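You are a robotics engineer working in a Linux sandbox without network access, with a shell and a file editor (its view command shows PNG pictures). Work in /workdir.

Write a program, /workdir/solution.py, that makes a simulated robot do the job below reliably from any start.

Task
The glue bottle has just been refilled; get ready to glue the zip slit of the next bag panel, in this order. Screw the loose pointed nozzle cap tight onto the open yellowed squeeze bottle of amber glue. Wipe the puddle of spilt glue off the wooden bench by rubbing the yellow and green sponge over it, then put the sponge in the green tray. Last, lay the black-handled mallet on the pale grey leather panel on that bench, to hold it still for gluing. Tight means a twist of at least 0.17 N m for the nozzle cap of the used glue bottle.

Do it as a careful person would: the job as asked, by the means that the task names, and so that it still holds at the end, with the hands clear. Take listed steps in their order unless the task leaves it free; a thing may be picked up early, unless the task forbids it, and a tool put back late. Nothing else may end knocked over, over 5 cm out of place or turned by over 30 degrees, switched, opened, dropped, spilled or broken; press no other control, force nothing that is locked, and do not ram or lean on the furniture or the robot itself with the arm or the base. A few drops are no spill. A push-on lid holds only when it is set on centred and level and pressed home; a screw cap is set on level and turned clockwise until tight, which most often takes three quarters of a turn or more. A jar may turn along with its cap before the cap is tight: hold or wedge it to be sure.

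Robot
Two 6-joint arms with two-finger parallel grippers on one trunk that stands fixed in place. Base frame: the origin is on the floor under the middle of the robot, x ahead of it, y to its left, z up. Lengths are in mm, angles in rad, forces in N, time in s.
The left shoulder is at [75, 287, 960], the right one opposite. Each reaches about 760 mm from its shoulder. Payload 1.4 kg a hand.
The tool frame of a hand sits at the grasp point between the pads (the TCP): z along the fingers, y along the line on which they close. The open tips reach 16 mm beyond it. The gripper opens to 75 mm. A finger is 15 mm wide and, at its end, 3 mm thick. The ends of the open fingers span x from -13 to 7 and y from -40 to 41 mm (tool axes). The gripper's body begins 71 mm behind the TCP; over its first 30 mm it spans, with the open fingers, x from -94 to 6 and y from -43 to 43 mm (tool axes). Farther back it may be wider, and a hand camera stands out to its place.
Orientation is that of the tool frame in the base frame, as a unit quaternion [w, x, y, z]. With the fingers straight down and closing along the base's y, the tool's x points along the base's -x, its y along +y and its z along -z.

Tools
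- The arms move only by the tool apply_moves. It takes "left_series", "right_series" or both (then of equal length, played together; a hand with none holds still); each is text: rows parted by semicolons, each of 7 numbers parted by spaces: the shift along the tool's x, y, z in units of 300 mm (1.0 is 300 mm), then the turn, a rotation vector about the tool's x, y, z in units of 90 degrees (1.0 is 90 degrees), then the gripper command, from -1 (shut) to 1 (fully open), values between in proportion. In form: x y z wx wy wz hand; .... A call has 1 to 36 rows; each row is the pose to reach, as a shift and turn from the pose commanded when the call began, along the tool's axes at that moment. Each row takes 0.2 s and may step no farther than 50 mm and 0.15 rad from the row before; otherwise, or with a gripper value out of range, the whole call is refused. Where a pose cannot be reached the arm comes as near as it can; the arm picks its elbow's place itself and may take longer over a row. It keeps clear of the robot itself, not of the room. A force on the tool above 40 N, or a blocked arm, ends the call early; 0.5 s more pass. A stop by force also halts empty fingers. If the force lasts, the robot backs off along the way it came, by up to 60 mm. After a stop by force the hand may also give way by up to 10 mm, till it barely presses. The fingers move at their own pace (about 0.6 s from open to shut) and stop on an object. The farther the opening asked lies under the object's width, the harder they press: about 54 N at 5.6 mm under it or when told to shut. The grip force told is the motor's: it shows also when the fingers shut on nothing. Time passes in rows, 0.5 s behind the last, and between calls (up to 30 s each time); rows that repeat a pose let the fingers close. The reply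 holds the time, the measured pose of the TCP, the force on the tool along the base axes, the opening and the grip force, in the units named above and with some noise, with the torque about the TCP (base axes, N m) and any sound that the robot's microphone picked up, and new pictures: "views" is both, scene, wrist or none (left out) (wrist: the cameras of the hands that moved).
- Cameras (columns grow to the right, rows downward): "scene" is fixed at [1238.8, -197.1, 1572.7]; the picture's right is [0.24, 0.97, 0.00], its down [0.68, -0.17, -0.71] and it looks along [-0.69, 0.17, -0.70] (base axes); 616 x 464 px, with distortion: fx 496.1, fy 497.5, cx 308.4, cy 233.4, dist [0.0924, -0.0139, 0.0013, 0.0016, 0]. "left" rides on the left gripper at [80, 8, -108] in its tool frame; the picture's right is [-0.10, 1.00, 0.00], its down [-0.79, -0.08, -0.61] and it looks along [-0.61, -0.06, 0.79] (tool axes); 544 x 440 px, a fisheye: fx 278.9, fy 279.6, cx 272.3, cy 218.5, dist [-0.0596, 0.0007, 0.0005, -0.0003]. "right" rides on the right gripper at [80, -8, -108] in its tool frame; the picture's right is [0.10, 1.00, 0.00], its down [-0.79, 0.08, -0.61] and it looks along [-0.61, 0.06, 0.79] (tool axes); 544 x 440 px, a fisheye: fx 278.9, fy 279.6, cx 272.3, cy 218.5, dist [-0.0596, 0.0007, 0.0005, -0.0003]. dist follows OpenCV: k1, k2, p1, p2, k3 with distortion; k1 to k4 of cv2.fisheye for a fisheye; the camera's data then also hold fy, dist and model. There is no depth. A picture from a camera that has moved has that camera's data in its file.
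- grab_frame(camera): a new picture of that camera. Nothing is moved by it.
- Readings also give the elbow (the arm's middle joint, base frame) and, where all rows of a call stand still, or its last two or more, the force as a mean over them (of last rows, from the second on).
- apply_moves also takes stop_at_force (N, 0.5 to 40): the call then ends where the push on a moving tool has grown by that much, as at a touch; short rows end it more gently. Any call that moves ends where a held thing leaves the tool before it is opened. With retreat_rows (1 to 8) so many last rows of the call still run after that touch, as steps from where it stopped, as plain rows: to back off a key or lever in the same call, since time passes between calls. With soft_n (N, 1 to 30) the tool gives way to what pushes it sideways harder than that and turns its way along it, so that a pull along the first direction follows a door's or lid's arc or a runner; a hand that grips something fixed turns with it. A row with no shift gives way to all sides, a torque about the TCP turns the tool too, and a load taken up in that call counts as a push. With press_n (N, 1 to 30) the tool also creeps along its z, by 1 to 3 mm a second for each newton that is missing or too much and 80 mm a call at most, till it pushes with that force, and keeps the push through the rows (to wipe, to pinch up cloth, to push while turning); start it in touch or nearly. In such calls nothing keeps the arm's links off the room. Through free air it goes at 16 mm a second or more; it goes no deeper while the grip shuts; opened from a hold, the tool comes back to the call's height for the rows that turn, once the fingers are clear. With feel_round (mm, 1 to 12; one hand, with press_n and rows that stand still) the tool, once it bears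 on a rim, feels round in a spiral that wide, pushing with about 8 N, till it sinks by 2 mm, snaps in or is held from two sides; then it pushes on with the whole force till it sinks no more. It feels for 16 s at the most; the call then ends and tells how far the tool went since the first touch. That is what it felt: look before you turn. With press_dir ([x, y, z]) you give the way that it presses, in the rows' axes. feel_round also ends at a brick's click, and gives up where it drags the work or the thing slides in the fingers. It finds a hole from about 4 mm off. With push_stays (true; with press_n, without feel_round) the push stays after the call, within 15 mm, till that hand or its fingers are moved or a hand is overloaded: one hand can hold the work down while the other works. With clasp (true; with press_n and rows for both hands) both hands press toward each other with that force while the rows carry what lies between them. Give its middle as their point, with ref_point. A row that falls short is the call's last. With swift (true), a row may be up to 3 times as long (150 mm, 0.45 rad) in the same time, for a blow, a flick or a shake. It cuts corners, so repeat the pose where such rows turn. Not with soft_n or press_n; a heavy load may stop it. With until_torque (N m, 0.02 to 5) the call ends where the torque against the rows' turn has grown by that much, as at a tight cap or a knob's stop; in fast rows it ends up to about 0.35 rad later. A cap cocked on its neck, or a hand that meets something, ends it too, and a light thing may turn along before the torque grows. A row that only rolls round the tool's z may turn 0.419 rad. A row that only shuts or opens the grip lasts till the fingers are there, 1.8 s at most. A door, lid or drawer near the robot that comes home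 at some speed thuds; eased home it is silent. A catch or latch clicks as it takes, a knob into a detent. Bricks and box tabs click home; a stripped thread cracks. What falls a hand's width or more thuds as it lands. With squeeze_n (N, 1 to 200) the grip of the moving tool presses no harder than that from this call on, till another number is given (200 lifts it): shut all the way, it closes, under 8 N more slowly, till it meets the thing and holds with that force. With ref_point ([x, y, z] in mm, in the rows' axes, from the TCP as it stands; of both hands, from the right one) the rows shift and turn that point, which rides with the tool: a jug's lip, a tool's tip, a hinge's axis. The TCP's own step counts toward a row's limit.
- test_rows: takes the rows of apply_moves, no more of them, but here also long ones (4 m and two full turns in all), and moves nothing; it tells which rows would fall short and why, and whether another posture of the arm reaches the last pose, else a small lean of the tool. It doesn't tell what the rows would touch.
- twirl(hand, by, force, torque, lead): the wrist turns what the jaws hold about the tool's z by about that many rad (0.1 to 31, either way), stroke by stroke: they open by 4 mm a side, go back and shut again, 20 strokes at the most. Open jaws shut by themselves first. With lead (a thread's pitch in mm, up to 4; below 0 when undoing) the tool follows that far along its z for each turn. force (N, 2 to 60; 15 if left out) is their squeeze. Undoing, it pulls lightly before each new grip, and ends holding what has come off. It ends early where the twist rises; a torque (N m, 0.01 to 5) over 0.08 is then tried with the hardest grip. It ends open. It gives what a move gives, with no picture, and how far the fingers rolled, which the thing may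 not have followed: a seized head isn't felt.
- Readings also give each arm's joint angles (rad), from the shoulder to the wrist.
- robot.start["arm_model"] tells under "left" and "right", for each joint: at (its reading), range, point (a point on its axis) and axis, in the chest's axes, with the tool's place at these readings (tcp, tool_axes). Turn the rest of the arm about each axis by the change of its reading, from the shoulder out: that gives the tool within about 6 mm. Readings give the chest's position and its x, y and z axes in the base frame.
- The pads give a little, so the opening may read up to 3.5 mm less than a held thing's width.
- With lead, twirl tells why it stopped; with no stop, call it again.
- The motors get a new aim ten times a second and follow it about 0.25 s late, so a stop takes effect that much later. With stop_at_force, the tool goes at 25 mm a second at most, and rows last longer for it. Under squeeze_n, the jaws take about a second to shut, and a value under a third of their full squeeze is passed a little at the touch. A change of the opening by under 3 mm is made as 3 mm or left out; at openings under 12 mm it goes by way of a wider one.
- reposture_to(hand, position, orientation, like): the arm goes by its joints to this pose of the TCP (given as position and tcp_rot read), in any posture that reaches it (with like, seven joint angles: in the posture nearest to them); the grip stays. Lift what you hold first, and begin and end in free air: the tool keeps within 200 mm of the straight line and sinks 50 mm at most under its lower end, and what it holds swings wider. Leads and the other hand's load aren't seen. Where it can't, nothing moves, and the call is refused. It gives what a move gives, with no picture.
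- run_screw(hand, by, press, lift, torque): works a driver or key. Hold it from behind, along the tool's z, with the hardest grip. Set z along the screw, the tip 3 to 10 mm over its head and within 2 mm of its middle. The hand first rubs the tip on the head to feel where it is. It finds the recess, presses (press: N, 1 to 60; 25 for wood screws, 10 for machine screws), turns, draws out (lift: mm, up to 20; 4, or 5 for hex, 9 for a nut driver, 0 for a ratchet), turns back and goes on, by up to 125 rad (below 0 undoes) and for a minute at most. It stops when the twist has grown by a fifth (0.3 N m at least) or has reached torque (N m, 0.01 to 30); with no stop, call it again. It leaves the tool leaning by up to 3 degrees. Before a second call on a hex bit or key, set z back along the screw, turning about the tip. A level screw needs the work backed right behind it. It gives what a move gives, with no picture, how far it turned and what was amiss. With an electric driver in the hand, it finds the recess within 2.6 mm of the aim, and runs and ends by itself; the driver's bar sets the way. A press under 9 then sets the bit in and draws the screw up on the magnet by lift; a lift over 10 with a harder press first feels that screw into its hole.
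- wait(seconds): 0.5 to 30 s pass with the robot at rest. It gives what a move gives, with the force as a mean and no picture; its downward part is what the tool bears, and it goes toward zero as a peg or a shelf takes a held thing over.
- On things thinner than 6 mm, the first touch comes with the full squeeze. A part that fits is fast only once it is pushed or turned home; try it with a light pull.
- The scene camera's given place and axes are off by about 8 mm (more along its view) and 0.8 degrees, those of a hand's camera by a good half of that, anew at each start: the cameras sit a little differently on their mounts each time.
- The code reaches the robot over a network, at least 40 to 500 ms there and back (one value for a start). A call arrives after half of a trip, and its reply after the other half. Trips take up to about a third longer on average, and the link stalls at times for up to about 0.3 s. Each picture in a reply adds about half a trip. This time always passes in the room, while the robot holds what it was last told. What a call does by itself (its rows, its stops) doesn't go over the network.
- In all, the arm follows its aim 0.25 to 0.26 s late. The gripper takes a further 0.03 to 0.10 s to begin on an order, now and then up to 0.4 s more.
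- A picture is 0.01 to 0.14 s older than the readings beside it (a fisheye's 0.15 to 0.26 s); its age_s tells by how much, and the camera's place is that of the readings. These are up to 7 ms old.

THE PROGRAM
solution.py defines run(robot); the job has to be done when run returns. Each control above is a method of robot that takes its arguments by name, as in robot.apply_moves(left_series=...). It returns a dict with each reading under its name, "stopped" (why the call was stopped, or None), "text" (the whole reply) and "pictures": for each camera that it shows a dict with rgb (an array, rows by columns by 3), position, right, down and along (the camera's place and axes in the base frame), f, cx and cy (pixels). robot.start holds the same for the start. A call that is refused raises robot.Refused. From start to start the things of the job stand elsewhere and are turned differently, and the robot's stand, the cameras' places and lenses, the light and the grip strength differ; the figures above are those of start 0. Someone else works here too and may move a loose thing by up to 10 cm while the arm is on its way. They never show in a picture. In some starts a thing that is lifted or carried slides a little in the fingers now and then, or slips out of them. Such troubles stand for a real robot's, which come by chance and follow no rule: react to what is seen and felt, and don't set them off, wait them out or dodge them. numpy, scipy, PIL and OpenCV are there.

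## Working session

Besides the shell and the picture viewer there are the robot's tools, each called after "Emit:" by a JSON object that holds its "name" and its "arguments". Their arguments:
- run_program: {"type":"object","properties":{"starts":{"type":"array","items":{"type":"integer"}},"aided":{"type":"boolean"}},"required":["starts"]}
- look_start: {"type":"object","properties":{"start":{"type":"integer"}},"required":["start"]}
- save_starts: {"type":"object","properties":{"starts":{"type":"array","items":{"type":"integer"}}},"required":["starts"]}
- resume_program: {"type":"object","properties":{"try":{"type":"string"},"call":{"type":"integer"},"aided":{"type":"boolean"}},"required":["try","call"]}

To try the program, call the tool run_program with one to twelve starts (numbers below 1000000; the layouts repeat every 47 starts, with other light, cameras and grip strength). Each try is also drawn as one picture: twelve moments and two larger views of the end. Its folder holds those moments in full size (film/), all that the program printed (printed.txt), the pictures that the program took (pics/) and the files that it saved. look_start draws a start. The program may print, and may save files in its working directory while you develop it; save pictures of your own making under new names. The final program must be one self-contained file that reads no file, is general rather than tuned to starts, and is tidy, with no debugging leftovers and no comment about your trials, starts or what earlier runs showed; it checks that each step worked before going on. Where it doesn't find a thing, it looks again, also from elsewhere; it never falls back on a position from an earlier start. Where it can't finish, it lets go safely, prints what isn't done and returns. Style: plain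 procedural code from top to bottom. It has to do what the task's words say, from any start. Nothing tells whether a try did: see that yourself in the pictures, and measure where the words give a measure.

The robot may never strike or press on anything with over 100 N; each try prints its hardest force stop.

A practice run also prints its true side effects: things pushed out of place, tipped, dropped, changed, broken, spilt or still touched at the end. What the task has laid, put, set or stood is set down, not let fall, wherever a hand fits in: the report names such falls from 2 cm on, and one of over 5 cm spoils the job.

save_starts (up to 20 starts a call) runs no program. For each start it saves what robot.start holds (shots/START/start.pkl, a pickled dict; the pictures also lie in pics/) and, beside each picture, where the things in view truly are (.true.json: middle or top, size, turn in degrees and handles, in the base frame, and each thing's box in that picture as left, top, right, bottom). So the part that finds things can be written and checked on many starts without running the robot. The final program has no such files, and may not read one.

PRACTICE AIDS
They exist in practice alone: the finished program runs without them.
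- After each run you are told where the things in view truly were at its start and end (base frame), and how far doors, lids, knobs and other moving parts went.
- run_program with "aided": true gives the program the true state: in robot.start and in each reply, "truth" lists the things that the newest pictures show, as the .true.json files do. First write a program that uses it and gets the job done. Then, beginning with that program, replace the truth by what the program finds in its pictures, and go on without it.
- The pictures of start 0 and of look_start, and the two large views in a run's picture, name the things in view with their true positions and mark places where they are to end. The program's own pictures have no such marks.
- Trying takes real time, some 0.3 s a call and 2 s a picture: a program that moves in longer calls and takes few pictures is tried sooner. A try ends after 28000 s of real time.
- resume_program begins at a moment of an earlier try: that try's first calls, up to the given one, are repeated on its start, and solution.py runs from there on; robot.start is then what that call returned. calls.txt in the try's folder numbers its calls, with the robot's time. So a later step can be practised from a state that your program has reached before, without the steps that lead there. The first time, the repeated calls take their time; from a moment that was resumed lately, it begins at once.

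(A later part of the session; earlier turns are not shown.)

```bash
cd /workdir; ls -la . src tmp runs | head -120; cat src/a_core.py
```

```text
.:
total 60
drwxr-xr-x  8 agent agent  4096 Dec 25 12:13 .
drwxr-xr-x 22 root  root   4096 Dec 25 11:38 ..
drwxr-xr-x  2 agent agent  4096 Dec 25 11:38 pics
drwxr-xr-x 27 agent agent  4096 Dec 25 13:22 runs
drwxr-xr-x 62 agent agent  4096 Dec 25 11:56 shots
-rw-r--r--  1 agent agent 27072 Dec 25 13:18 solution.py
drwxr-xr-x  2 agent agent  4096 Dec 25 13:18 src
drwxr-xr-x  3 agent agent  4096 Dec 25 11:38 start0
drwxr-xr-x  2 agent agent  4096 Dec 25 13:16 tmp

runs:
total 108
drwxr-xr-x 27 agent agent 4096 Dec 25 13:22 .
drwxr-xr-x  8 agent agent 4096 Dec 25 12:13 ..
drwxr-xr-x  4 agent agent 4096 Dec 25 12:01 004_start0
drwxr-xr-x  4 agent agent 4096 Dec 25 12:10 005_start0
drwxr-xr-x  4 agent agent 4096 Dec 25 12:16 006_start3
drwxr-xr-x  4 agent agent 4096 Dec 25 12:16 006_start38
drwxr-xr-x  4 agent agent 4096 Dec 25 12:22 007_start3
drwxr-xr-x  4 agent agent 4096 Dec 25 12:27 008_start3
drwxr-xr-x  4 agent agent 4096 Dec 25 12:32 009_start3
drwxr-xr-x  4 agent agent 4096 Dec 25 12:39 010_start3
drwxr-xr-x  4 agent agent 4096 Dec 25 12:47 011_start3
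drwxr-xr-x  4 agent agent 4096 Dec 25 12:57 012_start3
drwxr-xr-x  4 agent agent 4096 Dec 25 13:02 013_start3
drwxr-xr-x  4 agent agent 4096 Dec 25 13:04 014_start2
drwxr-xr-x  4 agent agent 4096 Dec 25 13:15 015_start3
drwxr-xr-x  4 agent agent 4096 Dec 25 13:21 016_start100
drwxr-xr-x  4 agent agent 4096 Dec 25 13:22 016_start101
drwxr-xr-x  4 agent agent 4096 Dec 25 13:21 016_start102
drwxr-xr-x  4 agent agent 4096 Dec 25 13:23 016_start103
drwxr-xr-x  4 agent agent 4096 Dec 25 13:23 016_start104
drwxr-xr-x  4 agent agent 4096 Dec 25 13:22 016_start105
drwxr-xr-x  4 agent agent 4096 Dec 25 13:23 016_start94
drwxr-xr-x  4 agent agent 4096 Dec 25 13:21 016_start95
drwxr-xr-x  4 agent agent 4096 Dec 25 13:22 016_start96
drwxr-xr-x  4 agent agent 4096 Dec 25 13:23 016_start97
drwxr-xr-x  4 agent agent 4096 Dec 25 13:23 016_start98
drwxr-xr-x  4 agent agent 4096 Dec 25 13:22 016_start99

src:
total 56
drwxr-xr-x 2 agent agent  4096 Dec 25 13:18 .
drwxr-xr-x 8 agent agent  4096 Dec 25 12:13 ..
-rw-r--r-- 1 agent agent 20890 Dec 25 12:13 a_core.py
-rw-r--r-- 1 agent agent  3716 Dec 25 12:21 b_see.py
-rw-r--r-- 1 agent agent   944 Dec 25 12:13 dev.py
-rw-r--r-- 1 agent agent   222 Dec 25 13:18 exp.py
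-rw-r--r-- 1 agent agent  2827 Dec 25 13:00 exp_cap.py
-rw-r--r-- 1 agent agent  1300 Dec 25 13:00 exp_head.py
-rw-r--r-- 1 agent agent  4033 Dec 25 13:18 exp_twist.py

tmp:
total 22176
drwxr-xr-x 2 agent agent    4096 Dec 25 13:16 .
drwxr-xr-x 8 agent agent    4096 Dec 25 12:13 ..
-rw-r--r-- 1 agent agent    1387 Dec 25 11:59 base.py
-rw-r--r-- 1 agent agent    4825 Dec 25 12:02 cam.py
-rw-r--r-- 1 agent agent    1437 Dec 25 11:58 kin.py
-rw-r--r-- 1 agent agent 1183823 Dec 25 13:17 m.png
-rw-r--r-- 1 agent agent     455 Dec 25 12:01 mont.py
-rw-r--r-- 1 agent agent    1724 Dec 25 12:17 off.py
-rw-r--r-- 1 agent agent     451 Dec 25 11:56 sheet.py
-rw-r--r-- 1 agent agent 2576554 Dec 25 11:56 sheet0.png
-rw-r--r-- 1 agent agent 2531861 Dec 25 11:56 sheet1.png
-rw-r--r-- 1 agent agent 2508611 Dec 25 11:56 sheet2.png
-rw-r--r-- 1 agent agent 2544028 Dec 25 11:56 sheet3.png
-rw-r--r-- 1 agent agent 2540825 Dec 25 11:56 sheet4.png
-rw-r--r-- 1 agent agent 2472979 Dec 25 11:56 sheet5.png
-rw-r--r-- 1 agent agent 2365581 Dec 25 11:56 sheet6.png
-rw-r--r-- 1 agent agent 2493578 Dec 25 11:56 sheet7.png
-rw-r--r-- 1 agent agent     680 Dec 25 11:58 t1.py
-rw-r--r-- 1 agent agent    1781 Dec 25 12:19 t10.py
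-rw-r--r-- 1 agent agent    1089 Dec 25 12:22 t11.py
-rw-r--r-- 1 agent agent     415 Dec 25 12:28 t12.py
-rw-r--r-- 1 agent agent     844 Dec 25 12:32 t13.py
-rw-r--r-- 1 agent agent    1027 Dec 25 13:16 t14.py
-rw-r--r-- 1 agent agent     761 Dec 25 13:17 t15.py
-rw-r--r-- 1 agent agent     471 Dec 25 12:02 t2.py
-rw-r--r-- 1 agent agent     453 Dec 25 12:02 t3.py
-rw-r--r-- 1 agent agent    2335 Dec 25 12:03 t4.py
-rw-r--r-- 1 agent agent     669 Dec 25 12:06 t5.py
-rw-r--r-- 1 agent agent     886 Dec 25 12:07 t6.py
-rw-r--r-- 1 agent agent    1953 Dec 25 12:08 t7.py
-rw-r--r-- 1 agent agent     479 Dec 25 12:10 t8.py
-rw-r--r-- 1 agent agent     238 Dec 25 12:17 t9.py
-rw-r--r-- 1 agent agent     492 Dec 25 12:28 tr.py
-rw-r--r-- 1 agent agent 1356610 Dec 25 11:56 z.png
-rw-r--r-- 1 agent agent     657 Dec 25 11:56 zoom.py
"""Cap the glue bottle, wipe up the spilt glue, and weight the leather panel with the mallet.

The arms' readings are some degrees off, so every picture is first located against the grain of
the bench top. All places below are in that bench map's frame (mm, close to the base frame).
"""
import itertools
from types import SimpleNamespace

import cv2
import numpy as np
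from scipy.optimize import least_squares
from scipy.spatial.transform import Rotation

BENCH = 760.0                      # height of the bench top
UP = np.array([0.0, 0.0, 1.0])
FINGERS_DOWN = np.diag([-1.0, 1.0, -1.0])
JOINTS = [0, 1, 3, 4, 5, 6]        # the six real joints among the seven that are read
OPEN_TIPS = np.array([[7.0, -39.3, 16.0], [7.0, 39.3, 16.0]])   # tool frame, corners facing the camera

CELL = 1.5                         # mm per cell of the bench map
MAP_X, MAP_Y = np.arange(230, 1020, CELL), np.arange(-780, 680, CELL)
MAP_XY = np.stack(np.meshgrid(MAP_X, MAP_Y, indexing="ij"), -1).astype(np.float32)

world = SimpleNamespace(robot=None, read={}, arms={}, scene=None, grain=None, weight=None)


class Trouble(Exception):
    """A step cannot be finished."""


# ---------------------------------------------------------------- geometry and cameras

def turn(vector):
    return Rotation.from_rotvec(vector).as_matrix()


def rotvec(R):
    return Rotation.from_matrix(R).as_rotvec()


def unit(v):
    return np.asarray(v, float) / (np.linalg.norm(v, axis=-1, keepdims=True) + 1e-12)


def heading(angle):
    return np.array([np.cos(angle), np.sin(angle)])


def at(xy, height):
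    """The point(s) at that height over the bench."""
    xy = np.asarray(xy)[..., :2]
    return np.concatenate([xy, np.full(xy.shape[:-1] + (1,), BENCH + height, np.float32)], -1)


def hand_axes(yaw, lean=0.0, toward=None):
    """Fingers down with the hand's body toward yaw, then tips swung out by lean toward a heading."""
    toward = yaw if toward is None else toward
    return turn(lean * np.array([np.sin(toward), -np.cos(toward), 0])) @ turn(yaw * UP) @ FINGERS_DOWN


def to_pixels(view, X):
    """Pixels of points given in the camera's own axes."""
    d = view.dist
    if view.fisheye:
        r = np.hypot(X[..., 0], X[..., 1]) + 1e-6
        t = np.arctan2(r, X[..., 2])
        s = t * t
        k = t * (1 + s * (d[0] + s * (d[1] + s * (d[2] + s * d[3])))) / r
        x, y = X[..., 0] * k, X[..., 1] * k
    else:
        z = np.maximum(X[..., 2], 1.0)
        a, b = np.clip(X[..., 0] / z, -1.5, 1.5), np.clip(X[..., 1] / z, -1.5, 1.5)
        s = np.minimum(a * a + b * b, 1.5)
        k = 1 + s * (d[0] + s * (d[1] + s * d[4]))
        x = a * k + 2 * d[2] * a * b + d[3] * (s + 2 * a * a)
        y = b * k + d[2] * (s + 2 * b * b) + 2 * d[3] * a * b
    return np.stack([view.fx * x + view.cx, view.fy * y + view.cy], -1)


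def project(view, X):
    X = np.asarray(X, np.float32)
    return to_pixels(view, (X - view.p.astype(np.float32)) @ view.R.astype(np.float32))


def sample(image, uv, outside=0.0):
    """The image's values at these pixels, interpolated."""
    flat = np.asarray(uv, np.float32).reshape(-1, 2)
    grid = np.resize(flat, (len(flat) // 1024 + 1, 1024, 2))
    out = cv2.remap(image, grid, None, cv2.INTER_LINEAR, borderMode=cv2.BORDER_CONSTANT, borderValue=(outside,) * 4)
    return out.reshape((-1,) + image.shape[2:])[:len(flat)].reshape(uv.shape[:-1] + image.shape[2:])


def on_bench(rays, p, R):
    """Where rays (camera axes) from a camera at p, R meet the bench top."""
    v = rays @ R.T
    return p[:2] + v[:, :2] * ((BENCH - p[2]) / np.minimum(v[:, 2], -0.02))[:, None]


def rays_to(view, xy):
    return unit((at(xy, 0) - view.p) @ view.R)


def nudged(p, R, x):
    """A pose shifted by x[:3] and turned by x[3:], given as mm at a radius of 200 mm."""
    return p + x[:3], turn(x[3:] / 200) @ R


def pose_gap(p, R, p0, R0):
    return np.r_[p - p0, 200 * rotvec(R @ R0.T)]


def make_view(picture, name):
    """A picture with its lens, its pose as told, and its colours relative to the bench's."""
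    u, _, vt = np.linalg.svd(np.array([picture["right"], picture["down"], picture["along"]], float).T)
    view = SimpleNamespace(name=name, rgb=picture["rgb"], p=np.array(picture["position"], float), R=u @ vt,
                           fx=picture["f"], fy=picture.get("fy", picture["f"]), cx=picture["cx"], cy=picture["cy"],
                           dist=[float(d) for d in picture.get("dist", [0] * 5)],
                           fisheye=picture.get("model") == "fisheye", located=False)
    soft = np.log(cv2.GaussianBlur(view.rgb.astype(np.float32), (0, 0), 0.8) + 6)
    red, yellow, light = soft[..., 0] - soft[..., 1], soft[..., 1] - soft[..., 2], soft[..., 1]
    tan = (red > 0.03) & (red < 0.38) & (yellow > 0.2) & (yellow < 0.75) & (soft[..., 0] > np.log(120))
    if tan.sum() < 500:
        tan = light > np.median(light)
    view.red, view.yellow, view.light = (c - np.median(c[tan]) for c in (red, yellow, light))
    view.wood = (np.abs(view.red) < 0.07) & (np.abs(view.yellow) < 0.1) & (view.light > -0.5)
    return view


# ---------------------------------------------------------------- locating a camera by the bench's grain

def grain_of(view):
    """The bench's grain as this view shows it from above, and how finely it shows each cell."""
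    X = at(MAP_XY, 0)
    uv = project(view, X)
    far2 = ((X - view.p.astype(np.float32)) ** 2).sum(-1)
    pixel = far2 / (view.fx * float(view.p[2] - BENCH))
    wood = cv2.erode(view.wood.astype(np.uint8), np.ones((5, 5), np.uint8)).astype(np.float32)
    seen = ((sample(wood, uv) > 0.9) & (pixel < 6)).astype(np.float32)
    grey = np.log(view.rgb.astype(np.float32).mean(2) + 4)
    grey = sample(cv2.GaussianBlur(grey, (0, 0), 0.6), uv) * seen
    fine, broad = (cv2.GaussianBlur(grey, (0, 0), s) / (cv2.GaussianBlur(seen, (0, 0), s) + 1e-6) for s in (0.9, 4))
    grain = (fine - broad) * seen
    spread = 1.48 * np.median(np.abs(grain[seen > 0])) if seen.any() else 1.0
    return np.clip(grain / (spread + 1e-6), -3, 3), seen / (2 + pixel ** 2)


def match_grain(a, seen_a, b, seen_b, reach, stride=18):
    """Places in map a, and the places within reach cells of them where map b shows the same grain."""
    half = 15
    w = half + reach
    cover = [cv2.blur((s > 0).astype(np.float32), (2 * half + 1,) * 2) for s in (seen_a, seen_b)]
    pairs = []
    for i, j in itertools.product(range(w, a.shape[0] - w, stride), range(w, a.shape[1] - w, stride)):
        if cover[0][i, j] < 0.65 or cover[1][i, j] < 0.55:
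            continue
        s = cv2.matchTemplate(b[i - w:i + w + 1, j - w:j + w + 1], a[i - half:i + half + 1, j - half:j + half + 1],
                              cv2.TM_CCORR_NORMED)
        m, n = np.unravel_index(s.argmax(), s.shape)
        if s[m, n] > 0.28 and min(m, n) > 0 and max(m, n) < 2 * reach:
            peak = [0.5 * (lo - hi) / (lo - 2 * s[m, n] + hi - 1e-9)
                    for lo, hi in ((s[m - 1, n], s[m + 1, n]), (s[m, n - 1], s[m, n + 1]))]
            pairs.append([MAP_XY[i, j], MAP_XY[i, j] + CELL * (np.array([m, n]) + peak - reach)])
    pairs = np.array(pairs, float).reshape(-1, 2, 2)
    return pairs[:, 0], pairs[:, 1]


def fit_to_map(view, reach):
    """Move the view's pose till its grain lies on the map's. Tells whether that succeeded."""
    for k, cells in enumerate((reach, 5, 3)):
        here, there = match_grain(*grain_of(view), world.grain, world.weight, cells, 18 if k == 0 else 13)
        if len(here) < 10:
            return False
        if k == 0:
            _, agree = cv2.findHomography(here, there, cv2.RANSAC, 2.5, maxIters=4000)
            if agree is None or agree.sum() < max(9, 0.2 * len(here)):
                return False
            here, there = here[agree.ravel() > 0], there[agree.ravel() > 0]
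        rays = rays_to(view, here)
        fit = least_squares(lambda x: np.r_[(on_bench(rays, *nudged(view.p, view.R, x)) - there).ravel(), 0.02 * x],
                            np.zeros(6), loss="soft_l1" if k == 0 else "cauchy", f_scale=0.7)
        view.p, view.R = nudged(view.p, view.R, fit.x)
    view.support = int((np.linalg.norm(fit.fun[:-6].reshape(-1, 2), axis=1) < 1.3).sum())
    return view.support >= max(14, 0.5 * len(here))


def locate(view, widely=False):
    """Find the view's true pose from the one it has; widely, also from guesses some degrees away."""
    p, R = view.p, view.R
    guesses = sorted(itertools.product((0, -1, 1), repeat=3), key=np.linalg.norm) if widely else [(0, 0, 0)]
    for guess in guesses:
        view.p, view.R = p, turn(np.radians([3.5, 3.5, 5]) * guess) @ R
        if fit_to_map(view, 26 if widely else 14):
            view.located = True
            return True
    view.p, view.R = p, R
    return False


def add_to_map(view):
    grain, weight = grain_of(view)
    total = world.weight + weight
    world.grain = (world.grain * world.weight + grain * weight) / (total + 1e-9)
    world.weight = total


# ---------------------------------------------------------------- the arms' kinematics

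def make_arm(name, start):
    model = start["arm_model"][name]
    C, c = np.array(start["chest axes"]).T, np.array(start["chest position"])
    u, _, vt = np.linalg.svd(C @ np.array(model["tool_axes"]).T)
    arm = SimpleNamespace(name=name, zero=np.array(model["at"])[JOINTS], limits=np.array(model["range"])[JOINTS],
                          points=np.array(model["point"])[JOINTS] @ C.T + c,
                          axes=unit(np.array(model["axis"])[JOINTS] @ C.T), tcp=C @ model["tcp"] + c, tool=u @ vt,
                          bias=np.zeros(6), grip=1.0)
    arm.aim = read_pose(arm)
    view = make_view(start["pictures"][name], name)
    arm.lens_p, arm.lens_R = arm.aim[1].T @ (view.p - arm.aim[0]), arm.aim[1].T @ view.R
    return arm


def chain(arm, q):
    """The tool's place and axes at these joint angles, and each joint's point and axis."""
    R, t, points, axes = np.eye(3), np.zeros(3), [], []
    for step, point, axis in zip(turn(arm.axes * (q - arm.zero)[:, None]), arm.points, arm.axes):
        points.append(R @ point + t)
        axes.append(R @ axis)
        t, R = t + R @ (point - step @ point), R @ step
    return R @ arm.tcp + t, R @ arm.tool, np.array(points), np.array(axes)


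def joints_for(arm, p, R, margin=0.06):
    """True joint angles for a pose, elbow up and clear of the limits, or None."""
    low, high = (arm.limits + arm.bias[:, None] + [margin, -margin]).T
    low[2] = max(low[2], 0.38)
    bearing = np.arctan2(*(p - arm.points[0])[1::-1])
    q = np.array([bearing * arm.axes[0, 2], 0.7, 1.3, 0.7, 1.57, 0.0])
    for _ in range(50):
        p0, R0, points, axes = chain(arm, q)
        gap = pose_gap(p, R, p0, R0)
        if np.linalg.norm(gap) < 0.05:
            return q
        J = np.vstack([np.cross(axes, p0 - points).T, 200 * axes.T])
        step = np.linalg.solve(J.T @ J + 20 * np.eye(6), J.T @ gap)
        q, before = np.clip(q + step * min(1, 0.5 / np.abs(step).max()), low, high), q
        if np.abs(q - before).max() < 2e-5:
            break
    return None


def read_joints(arm):
    return np.array(world.read[arm.name + "_joint angles"])[JOINTS]


def read_pose(arm):
    w, x, y, z = world.read[arm.name + "_tcp_rot"]
    return np.array(world.read[arm.name + "_position"]), Rotation.from_quat([x, y, z, w]).as_matrix()


def tool_pose(arm):
    """Where the tool truly is: the reading, corrected by the joints' known bias."""
    q = read_joints(arm)
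    p, R = chain(arm, q + arm.bias)[:2]
    return read_pose(arm)[0] + p - chain(arm, q)[0], R


def camera_pose(arm, p, R):
    return p + R @ arm.lens_p, R @ arm.lens_R


def opening(arm):
    return world.read[arm.name + "_opening"]


# ---------------------------------------------------------------- moving

def note(reply):
    world.read.update({key: value for key, value in reply.items() if key != "pictures"})
    return reply


def play(arm, poses, grip=None, **options):
    """Send poses (as the arm reads them) as rows, in as many calls as it takes. Gives why it stopped."""
    arm.grip = arm.grip if grip is None else grip
    for first in range(0, len(poses), 36):
        p0, R0 = arm.aim
        rows = [np.r_[R0.T @ (p - p0) / 300, rotvec(R0.T @ R) / (np.pi / 2), arm.grip]
                for p, R in poses[first:first + 36]]
        text = "; ".join(" ".join(f"{v:.5f}" for v in row) for row in rows)
        stopped = note(world.robot.apply_moves(**{arm.name + "_series": text}, **options))["stopped"]
        arm.aim = read_pose(arm) if stopped or "press_n" in options else poses[first:first + 36][-1]
        if stopped:
            return stopped
    return None


def between(start, end, step):
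    """Poses along the straight line from one pose to another, without the first."""
    shift, twist = end[0] - start[0], rotvec(end[1] @ start[1].T)
    n = int(max(np.linalg.norm(shift) / step, np.linalg.norm(twist) / min(0.13, step / 150))) + 1
    return [(start[0] + shift * k / n, turn(twist * k / n) @ start[1]) for k in range(1, n + 1)]


def need_joints(arm, p, R):
    q = joints_for(arm, p, R, 0.02)
    if q is None:
        raise Trouble(f"the {arm.name} hand cannot reach {np.round(p)}")
    return q - arm.bias


def glide(arm, points, R=None, step=30, **options):
    """Move the tool along straight lines through one or more points, turning to R on the first."""
    R = tool_pose(arm)[1] if R is None else R
    poses = [arm.aim]
    for p in np.atleast_2d(points):
        poses += between(poses[-1], chain(arm, need_joints(arm, p, R))[:2], step)
    return play(arm, poses[1:] + poses[-1:], **options)


def swing(arm, p, R, pace=1.0, **options):
    """Move the tool to a pose by turning all joints evenly; for long ways through free air."""
    q0, q1 = read_joints(arm), need_joints(arm, p, R)
    path = [chain(arm, q0 + (q1 - q0) * s)[:2] for s in np.linspace(0, 1, 9)]
    longest = max(max(np.linalg.norm(b[0] - a[0]) / 40, np.linalg.norm(rotvec(b[1] @ a[1].T)) / 0.12)
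                  for a, b in zip(path, path[1:]))
    n = int(8 * longest / pace) + 1
    poses = [arm.aim]
    for k in range(1, n + 1):
        poses += between(poses[-1], chain(arm, q0 + (q1 - q0) * k / n)[:2], 48)
    return play(arm, poses[1:] + poses[-1:], **options)


def settle(arm, p, R, within=0.8):
    """Come to rest at a pose in free air: a dying wiggle of every joint works off its friction."""
    wiggle = np.array([0.010, -0.016, 0.012, 0.016, 0.012, 0.012])
    for _ in range(4):
        q = need_joints(arm, p, R)
        poses = between(arm.aim, chain(arm, q)[:2], 30)
        poses += [chain(arm, q + wiggle * a)[:2] for a in (1, 1, -0.8, -0.8, 0.6, 0.6, -0.4, -0.4, 0.2, 0.2, 0, 0)]
        stopped = play(arm, poses)
        if stopped:
            return stopped
        gap = pose_gap(p, R, *tool_pose(arm))
        arm.aim = read_pose(arm)
        if np.linalg.norm(gap[:2]) < within and abs(gap[2]) < 3 * within and np.linalg.norm(gap[3:]) < 2.5 * within:
            break
    return None


def set_grip(arm, width, squeeze=200):
    """Open or shut the fingers to a width in mm (0 shuts them on whatever is there)."""
    return play(arm, [arm.aim] * 4, 2 * width / 75 - 1, squeeze_n=squeeze)


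# ---------------------------------------------------------------- looking

def snap(arm):
    """A picture from the hand's camera, posed by the arm's readings."""
    view = make_view(world.robot.grab_frame(camera=arm.name)["pictures"][arm.name], arm.name)
    view.q = read_joints(arm)
    view.p, view.R = camera_pose(arm, *tool_pose(arm))
    return view


def learn_bias(arm, view):
    """Change the joints' bias, as little as will do, so that the readings agree with a located view."""
    shift = read_pose(arm)[0] - chain(arm, read_joints(arm))[0]

    def gaps(x):
        p, R = chain(arm, view.q + arm.bias + x / 200)[:2]
        return np.r_[pose_gap(view.p, view.R, *camera_pose(arm, p + shift, R)), 0.08 * x]

    arm.bias = arm.bias + least_squares(gaps, np.zeros(6)).x / 200


def look(arm):
    """A located picture from the hand's camera; it also brings the arm's bias up to date."""
    view = snap(arm)
    if locate(view):
        learn_bias(arm, view)
    return view


def look_from_scene():
    view = make_view(world.robot.grab_frame(camera="scene")["pictures"]["scene"], "scene")
    view.p, view.R, view.located = world.scene.p, world.scene.R, True
    return view


def fingertip(red, guess):
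    """The pixel of the dark fingertip that points up the picture near a guess, or None."""
    u0, v0 = int(guess[0]) - 32, int(guess[1]) - 30
    patch = cv2.resize(red[v0:v0 + 76, u0:u0 + 65], None, fx=4, fy=4, interpolation=cv2.INTER_CUBIC)
    dark = patch < np.mean(np.percentile(patch, [5, 80]))
    n, labels, stats, _ = cv2.connectedComponentsWithStats(dark.astype(np.uint8))
    if n < 2:
        return None
    rows, columns = np.nonzero(labels == 1 + stats[1:, cv2.CC_STAT_AREA].argmax())
    top = rows.min()
    if top < 8 or not 30 < (rows == top + 40).sum() < 70:
        return None
    return np.array([u0 + (columns[rows < top + 12].mean() + 0.5) / 4 - 0.5, v0 + top / 4 - 0.5])


def find_camera_mount(arm, views):
    """Place the hand's camera on the tool by where it sees its own open fingertips."""
    def tips_from(lens_p):
        return to_pixels(views[0], (OPEN_TIPS - lens_p) @ arm.lens_R)

    reds = [view.rgb[..., 0].astype(np.float32) for view in views]
    tips = []
    for guess in tips_from(arm.lens_p):
        found = [tip for tip in (fingertip(red, guess) for red in reds + [np.max(reds, 0)]) if tip is not None]
        if not found:
            raise Trouble(f"the {arm.name} camera does not show its fingertips")
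        tips.append(np.median(found, 0))
    arm.lens_p = least_squares(lambda p: (tips_from(p) - tips).ravel(), arm.lens_p).x


def adjust_survey(views):
    """Refine the poses of all survey pictures and the arms' biases together, then redraw the map."""
    grains = [grain_of(view) for view in views]
    links = []
    for i, j in itertools.combinations(range(len(views)), 2):
        here, there = match_grain(*grains[i], *grains[j], 4, 24)
        if len(here) > 5:
            links.append((i, j, rays_to(views[i], here), rays_to(views[j], there)))
    arms = list(world.arms.values())

    def gaps(x):
        x = x.reshape(-1, 6)
        poses = [nudged(view.p, view.R, d) for view, d in zip(views, x)]
        scale = np.mean([(view.p[2] - BENCH) / (p[2] - BENCH) for view, (p, _) in zip(views, poses)])
        out = [scale * (on_bench(a, *poses[i]) - on_bench(b, *poses[j])).ravel() for i, j, a, b in links]
        out = [np.sign(e) * np.sqrt(np.log1p((e / 0.5) ** 2)) for e in out] + [0.1 * x[0]]
        for arm, bias in zip(arms, x[-2:]):
            out.append(bias / 8)
            out += [1.5 * pose_gap(*pose, *camera_pose(arm, *chain(arm, view.q + bias / 200)[:2]))
                    for view, pose in zip(views, poses) if view.name == arm.name]
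        return np.concatenate(out)

    start = np.r_[np.zeros(6 * len(views)), 200 * arms[0].bias, 200 * arms[1].bias]
    x = least_squares(gaps, start, ftol=1e-5, max_nfev=25).x.reshape(-1, 6)
    for arm, bias in zip(arms, x[-2:]):
        arm.bias = bias / 200
    world.weight = np.zeros_like(world.weight)
    for view, d in zip(views, x):
        view.p, view.R = nudged(view.p, view.R, d)
        add_to_map(view)


def survey():
    """Look over the bench with all three cameras, map its grain and calibrate both arms."""
    start = world.robot.start
    note(start)
    world.arms = {name: make_arm(name, start) for name in ("left", "right")}
    world.scene = make_view(start["pictures"]["scene"], "scene")
    world.grain, world.weight = grain_of(world.scene)
    lookouts = {"left": [(400, 80, -25, 12), (500, 220, 10, 28), (380, 380, 0, 10)],
                "right": [(400, -100, 25, 12), (520, -220, -10, 30), (400, -440, -5, 12)]}
    waiting = []
    for arm in world.arms.values():
        views = []
        for x, y, yaw, lean in lookouts[arm.name]:
            swing(arm, at([x, y], 235), hand_axes(np.radians(yaw), np.radians(lean)), grip=1.0)
            views.append(snap(arm))
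        find_camera_mount(arm, views)
        waiting += views
    done = [world.scene]
    for widely in (False, True, False, True):
        for view in [view for view in waiting if not view.located]:
            arm = world.arms[view.name]
            view.p, view.R = camera_pose(arm, *chain(arm, view.q + arm.bias)[:2])
            if locate(view) or (widely and locate(view, True)):
                learn_bias(arm, view)
                add_to_map(view)
                done.append(view)
    if {view.name for view in done} != {"scene", "left", "right"}:
        raise Trouble("the hand cameras could not be located over the bench")
    adjust_survey(done)
    return done
```

```bash
cd /workdir; cat src/b_see.py src/dev.py src/exp_head.py src/exp_twist.py src/exp.py tmp/off.py tmp/kin.py
```

```text
# ---------------------------------------------------------------- finding the things

# Outlines of the turned things, as (height, long radius, short radius).
BOTTLE = np.array([(0, 27, 23.3), (5.5, 31.8, 27.6), (84.5, 32, 28.1), (89.5, 28.5, 24.8), (101, 15.3, 14.5),
                   (102.5, 12.5, 12.5), (118, 11.8, 11.8)])
CAP = np.array([(0, 15.8, 15.8), (15, 15.5, 15.5), (15.5, 6, 6), (23, 5.5, 5.5), (67, 2, 2)], float)


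def contour(view, shape, foot, frame):
    """Points on the silhouette of a turned thing, their pixels, and the normals there."""
    eye = (view.p - foot) @ frame
    heights = np.union1d(shape[:, 0], np.arange(0, shape[-1, 0], 2.0))
    a, b = (np.interp(heights, shape[:, 0], shape[:, k]) for k in (1, 2))
    angle = np.arange(0, 2 * np.pi, 0.04)
    X = np.stack([np.outer(a, np.cos(angle)), np.outer(b, np.sin(angle)), np.outer(heights, angle ** 0)], -1)
    tangent = (np.roll(X, -1, 1) - np.roll(X, 1, 1)).reshape(-1, 3)
    X = X.reshape(-1, 3)
    slope = ((X[:, :2] - eye[:2]) / (X[:, 2:] - eye[2] + 1e-6)).astype(np.float32)
    rise = (heights - eye[2]).astype(np.float32)
    keep = np.hypot((eye[0] + slope[:, :1] * rise) / a, (eye[1] + slope[:, 1:] * rise) / b).min(1) > 0.999
    X, tangent = X[keep] @ frame.T + foot, tangent[keep] @ frame.T
    uv = project(view, X)
    normal = unit((project(view, X + tangent) - project(view, X - tangent))[:, ::-1] * [1, -1])
    first = np.unique(np.round(uv / 2).astype(int), axis=0, return_index=True)[1]
    return X[first], uv[first], normal[first]


def edge_table(view, uv, normal, offsets):
    """How clearly the colour changes across each of these points, at each offset along its normal."""
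    if not hasattr(view, "colour"):
        log = np.log(view.rgb.astype(np.float32) + 12)
        view.colour = cv2.GaussianBlur(np.dstack([log[..., 1], 2 * (log[..., 0] - log[..., 1]),
                                                  2 * (log[..., 1] - log[..., 2])]), (0, 0), 0.7)
    spots = uv[:, None] + normal[:, None] * offsets[:, None]
    across, along = normal[:, None], normal[:, None, ::-1] * [1, -1]
    change = sum(sample(view.colour, spots + across + s * along) - sample(view.colour, spots - across + s * along)
                 for s in (-1, 0, 1)) / 3
    strength = np.linalg.norm(change, axis=-1)
    return strength / (0.06 + cv2.dilate(strength.astype(np.float32), np.ones((1, 25), np.uint8)))


def fit_round(views, shape, foot, reach, frame=np.eye(3), ways=np.eye(3)[:2], usable=None):
    """Shift a round thing along the given ways till its silhouettes lie on edges. Gives its foot and the fit, 0 to 1."""
    foot, offsets = np.array(foot, float), np.arange(-30, 30.01, 0.25)
    for span in (reach, min(reach, 2.0)):
        steps = np.linspace(-span, span, 33 if len(ways) < 3 else 17)
        shifts = np.array(list(itertools.product(steps, repeat=len(ways)))) @ ways
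        total, count = 0, 0
        for view in views:
            X, uv, normal = contour(view, shape, foot, frame)
            keep = sample(np.ones(view.wood.shape, np.float32), uv) > 0.99
            if usable:
                keep &= usable(view, X, uv)
            X, uv, normal = X[keep], uv[keep], normal[keep]
            if len(X):
                rate = np.stack([((project(view, X + e) - uv) * normal).sum(1) for e in np.eye(3)])
                index = np.clip(np.round((shifts @ rate - offsets[0]) / 0.25), 0, len(offsets) - 1).astype(int)
                total = total + edge_table(view, uv, normal, offsets)[np.arange(len(X)), index].sum(1)
                count += len(X)
        if count < 20:
            return foot, 0.0
        foot = foot + shifts[total.argmax()]
    return foot, total.max() / count


# ---- dev
import pickle, time as _t
np.set_printoptions(precision=2,suppress=True,linewidth=170)
CALLS=[]; VIEWS=[]
class Spy:
    def __init__(s,r): s.r=r; s.start=r.start; s.Refused=r.Refused
    def __getattr__(s,n):
        f=getattr(s.r,n)
        def g(**k):
            o=f(**k); CALLS.append((n,k,o)); return o
        return g
_mv=make_view
def make_view(p,n):
    v=_mv(p,n); v.call=len(CALLS); v.told=(v.p,v.R); VIEWS.append(v); return v
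def dump():
    keep=('name','rgb','p','R','fx','fy','cx','cy','dist','fisheye','located','q','call','support','told')
    pickle.dump(dict(start=world.robot.start,calls=CALLS,views=[{k:getattr(v,k) for k in keep if hasattr(v,k)} for v in VIEWS],arms=world.arms),open('log.pkl','wb'))
def thing(name):
    return [t for t in world.robot.start['truth'] if t['name'].startswith(name) and 'centre' in t][0]
def deg(R,R0=None): return np.degrees(rotvec(R@(FINGERS_DOWN if R0 is None else R0).T))
def st(arm,tag=''):
    p,R=tool_pose(arm); r=world.read; n=arm.name
    t={x['name'][:4]:x for x in r.get('truth',[])}
    print(len(CALLS),tag,p-[0,0,760],'lean %.1f %.1f'%(np.degrees(np.arcsin(-R[2,0])),np.degrees(np.arcsin(R[2,1]))),'yaw %.0f'%np.degrees(np.arctan2(R[1,1],R[0,1])-np.pi/2),'op',r[n+'_opening'],'F',r[n+'_wrist_force'],'T',r[n+'_torque'],r['stopped'],*[(*[int(c) for c in t[k]['centre']],int(t[k]['yaw']),t[k]['tilt']) for k in ('used','nozz') if k in t])
STIFF=np.array([70,70,70,20,20,20.])
DRAG=np.array([2,9,6,4,2,3])/1000
def loaded(arm,q,force):
    p,R,P,A=chain(arm,q+arm.bias)
    return q+np.cross(A,p-P)@force/1000/STIFF
def go(arm,qs,step=15,**o):
    poses=[arm.aim]
    for q in qs: poses+=between(poses[-1],chain(arm,q)[:2],step)
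    return play(arm,poses[1:]+poses[-1:],**o)
def lagof(arm):
    return joints_for(arm,*arm.aim,-0.2)-read_joints(arm)
def steer(arm,p,R):
    q=need_joints(arm,p,R); e=q-read_joints(arm); lag=lagof(arm)
    way=np.sign(e)*(np.abs(e)>0.0008)
    lag=np.where(way==0,lag,np.where(way*lag>DRAG,lag,way*DRAG))
    go(arm,[q+lag])
def drive(arm,poses,press,**o):
    qs=[read_joints(arm)]+[need_joints(arm,*x) for x in poses]
    return go(arm,[loaded(arm,b,[0,0,-press])+DRAG*np.clip((b-a)/0.002,-1,1) for a,b in zip(qs,qs[1:])],20,**o)
def run(robot):
    world.robot=Spy(robot); LEAN=np.radians(14)
    try:
        V=survey()
        arm=world.arms['right']; left=world.arms['left']
        bt=thing('used'); F=turn(np.radians(bt['yaw'])*UP)
        vs=[]
        for yaw in (40,-40):
            swing(arm,at(bt['centre'],165),hand_axes(np.radians(yaw),LEAN)); vs.append(look(arm))
        bot,s=fit_round(vs,BOTTLE,at(bt['centre'],0),16,F); bot,s=fit_round(vs,BOTTLE,bot,3,F); print('bottle',bot,s)
        cap=at(thing('nozzle')['centre'],0); R=hand_axes(np.radians(-20),LEAN)
        swing(arm,at(cap,165),R); glide(arm,at(cap,90),R); v=look(arm)
        cap,s=fit_round([v],CAP,cap,16); print('cap',cap,s)
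        set_grip(arm,48)
        off=R@[-3,0,10]
        for h in (45,30,20,14,10,10):
            steer(arm,at(cap,h)-off,R); st(arm,'down'); print('     err',pose_gap(at(cap,h)-off,R,*tool_pose(arm)),lagof(arm)*1000)
        set_grip(arm,0,40); st(arm,'shut')
        v=look(arm); p,Rr=tool_pose(arm); c2,s=fit_round([v],CAP,cap,4); held=(c2-p)@Rr; print('cap',c2,s,held)
        glide(arm,at(cap,170),R); st(arm,'lifted')
        bearing=np.arctan2(*(bot-arm.points[0])[1::-1])
        y0=bearing+np.radians(95)
        def pose(h,yaw,held):
            R=hand_axes(yaw,LEAN); return at(bot,h)-R@held,R
        swing(arm,*pose(150,y0,held)); v=look(arm); p,Rr=tool_pose(arm)
        up=R.T@UP; fr=Rr@R.T
        c3,s=fit_round([v],CAP,p+Rr@held,4,fr); held=(c3-p)@Rr; print('held',held,s)
        b2,s=fit_round([v],BOTTLE,bot,4,F); print('bottle',b2,s)
        for h in (140,132,126,122,119,116,113,110,108):
            steer(arm,*pose(h,y0,held)); st(arm,'down %d'%h); print('     err',pose_gap(*pose(h,y0,held),*tool_pose(arm)),lagof(arm)*1000)
            if h==132: look(arm)
        for stroke in range(2):
            p,Rr=tool_pose(arm); h=(p+Rr@held)[2]-BENCH; y1=y0-np.radians(190)
            drive(arm,[pose(h,y0,held)],12)
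            drive(arm,[pose(h,y0-np.radians(d),held) for d in np.linspace(6,190,30)],12); st(arm,'turn')
            h-=2.1
            drive(arm,[pose(h,y1,held)],0); st(arm,'eased')
            set_grip(arm,45)
            if stroke==0:
                drive(arm,[pose(h,y,held) for y in np.linspace(y1,y0,28)],0); steer(arm,*pose(h,y0,held)); set_grip(arm,0,60)
        hd=np.radians(-55); LEAN=0; held=np.array([-2,0,19.]); ya=hd+np.radians(20)
        glide(arm,*pose(h,ya,held)); steer(arm,*pose(h,ya,held)); look(arm); steer(arm,*pose(h,ya,held)); set_grip(arm,0,60); st(arm,'regrip')
        RL=hand_axes(hd,np.radians(78))
        swing(left,at(bot[:2]-150*heading(hd),200),hand_axes(hd,np.radians(50))); v=look(left); print(v.located)
        swing(left,at(bot[:2]-100*heading(hd),120),RL); v=look(left); print(v.located)
        for u,hh in ((70,95),(45,85),(25,83),(16,83),(16,83)):
            steer(left,at(bot[:2]-u*heading(hd),hh),RL); st(left,'left')
        set_grip(left,0,20); st(left,'hold'); look(arm); look_from_scene(); snap(left)
        for stroke in range(7):
            drive(arm,[pose(h,ya,held)],5)
            for k in range(1,6):
                drive(arm,[pose(h,ya-np.radians(8*k-d),held) for d in (4,0)],5); note(world.robot.wait(seconds=0.5)); st(arm,'turn'); print('     L',world.read['left_wrist_force'],world.read['left_torque'],[l for l in CALLS[-2][2]['text'].split('\n') if not l.startswith(('left_','right','chest','time_s'))])
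                if world.read['right_torque'][2]>0.7: break
            if stroke==0: look_from_scene(); look(arm)
            if world.read['right_torque'][2]>0.7: break
            h-=0.4
            drive(arm,[pose(h,ya-np.radians(40),held)],0)
            set_grip(arm,40); drive(arm,[pose(h,ya-np.radians(d),held) for d in np.linspace(34,0,6)],0); set_grip(arm,0,60)
        p,Rr=tool_pose(arm); drive(arm,[(p,Rr)],0); set_grip(arm,45); st(arm,'open')
        set_grip(left,75); glide(left,at(bot[:2]-100*heading(hd),120)); st(left,'away')
        set_grip(arm,60); glide(arm,at(bot,200)); look(arm); look_from_scene()
    finally: dump()
def run(robot):
    world.robot=Spy(robot)
    try:
        t=_t.process_time(); V=survey(); print('survey',len(V),[v.support for v in V[1:]],'cpu %.1f'%(_t.process_time()-t))
        look_from_scene()
    finally: dump()
import pickle,sys,glob,numpy as np,cv2
np.set_printoptions(precision=2,suppress=True,linewidth=170)
for f in sorted(glob.glob('/workdir/src/[a-c]_*.py')): exec(compile(open(f).read(),f,'exec'))
def loadlog(d):
    L=pickle.load(open(f'/workdir/runs/{d}/log.pkl','rb')); V=[]
    for v in L['views']:
        pic=dict(rgb=v['rgb'],position=v['p'],right=v['R'][:,0],down=v['R'][:,1],along=v['R'][:,2],f=v['fx'],fy=v['fy'],cx=v['cx'],cy=v['cy'],dist=v['dist'],model='fisheye' if v['fisheye'] else 'radial')
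        w=make_view(pic,v['name'])
        for k in v:
            if k!='rgb': setattr(w,k,v[k])
        V.append(w)
    L['V']=V; L['by']={v.call:v for v in V if v.call>0}; L['scene']=[v for v in V if v.name=='scene'][0]
    return L
def ring(xy,r,h,n=60):
    a=np.linspace(0,2*np.pi,n); return at(np.asarray(xy)+r*np.c_[np.cos(a),np.sin(a)],h)
def crop(v,X,half,size=450,curves=(),gain=1):
    c=project(v,np.array(X,float)); s=size/(2*half)
    M=np.array([[s,0,size/2-s*c[0]],[0,s,size/2-s*c[1]]],np.float32)
    im=cv2.warpAffine(v.rgb[:,:,::-1].copy(),M,(size,size),flags=cv2.INTER_CUBIC)
    if gain!=1: im=np.clip((im.astype(np.float32)-np.median(im,(0,1)))*gain+128,0,255).astype(np.uint8)
    for cu in curves:
        for u in project(v,cu)@M[:,:2].T+M[:,2]: cv2.circle(im,(int(u[0]*8),int(u[1]*8)),8,(255,0,0),-1,cv2.LINE_AA,3)
    cv2.putText(im,f'{v.name} {v.call}',(4,14),0,0.5,(0,0,255),1)
    return im
def grid(ims,n,f='/workdir/tmp/m.png'):
    ims=list(ims)
    while len(ims)%n: ims.append(ims[0]*0)
    cv2.imwrite(f,np.vstack([np.hstack(ims[i:i+n]) for i in range(0,len(ims),n)]))
def truth(L,name):
    return [t for t in L['start']['truth'] if t['name'].startswith(name) and 'centre' in t][0]
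import numpy as np,pickle,json
from scipy.spatial.transform import Rotation as Rot
def load(i): return pickle.load(open(f'/workdir/shots/{i}/start.pkl','rb'))
def truth(i,c='scene'): return json.load(open(f'/workdir/shots/{i}/pics/000_{c}.true.json'))['things']
J=[0,1,3,4,5,6]
def model(s,h):
    m=s['arm_model'][h]; C=np.array(s['chest axes']).T; c=np.array(s['chest position'])
    ax=np.array(m['axis'])[J]; ax/=np.linalg.norm(ax,axis=1)[:,None]
    return dict(at=np.array(m['at'])[J],rng=np.array(m['range'])[J],pt=np.array(m['point'])[J]@C.T+c,ax=ax@C.T,tcp=C@np.array(m['tcp'])+c,R=C@np.array(m['tool_axes']).T)
def fk(m,q,full=False):
    R=np.eye(3);t=np.zeros(3);P=[];A=[]
    for i in range(6):
        P.append(R@m['pt'][i]+t);A.append(R@m['ax'][i])
        Ri=Rot.from_rotvec(m['ax'][i]*(q[i]-m['at'][i])).as_matrix()
        t=t+R@(m['pt'][i]-Ri@m['pt'][i]);R=R@Ri
    if full: return R@m['tcp']+t,R@m['R'],np.array(P),np.array(A)
    return R@m['tcp']+t,R@m['R']
def ik(m,p,R,q0,margin=0.03):
    q=np.array(q0,float)
    for it in range(60):
        pp,RR,P,A=fk(m,q,True)
        e=np.r_[p-pp,200*Rot.from_matrix(R@RR.T).as_rotvec()]
        if np.linalg.norm(e)<0.2: break
        Jm=np.vstack([np.cross(A,pp-P).T,200*A.T])
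        dq=np.linalg.solve(Jm.T@Jm+25*np.eye(6),Jm.T@e)
        dq*=min(1,0.4/np.abs(dq).max())
        q=np.clip(q+dq,m['rng'][:,0]+margin,m['rng'][:,1]-margin)
    return q,np.linalg.norm(e)
```

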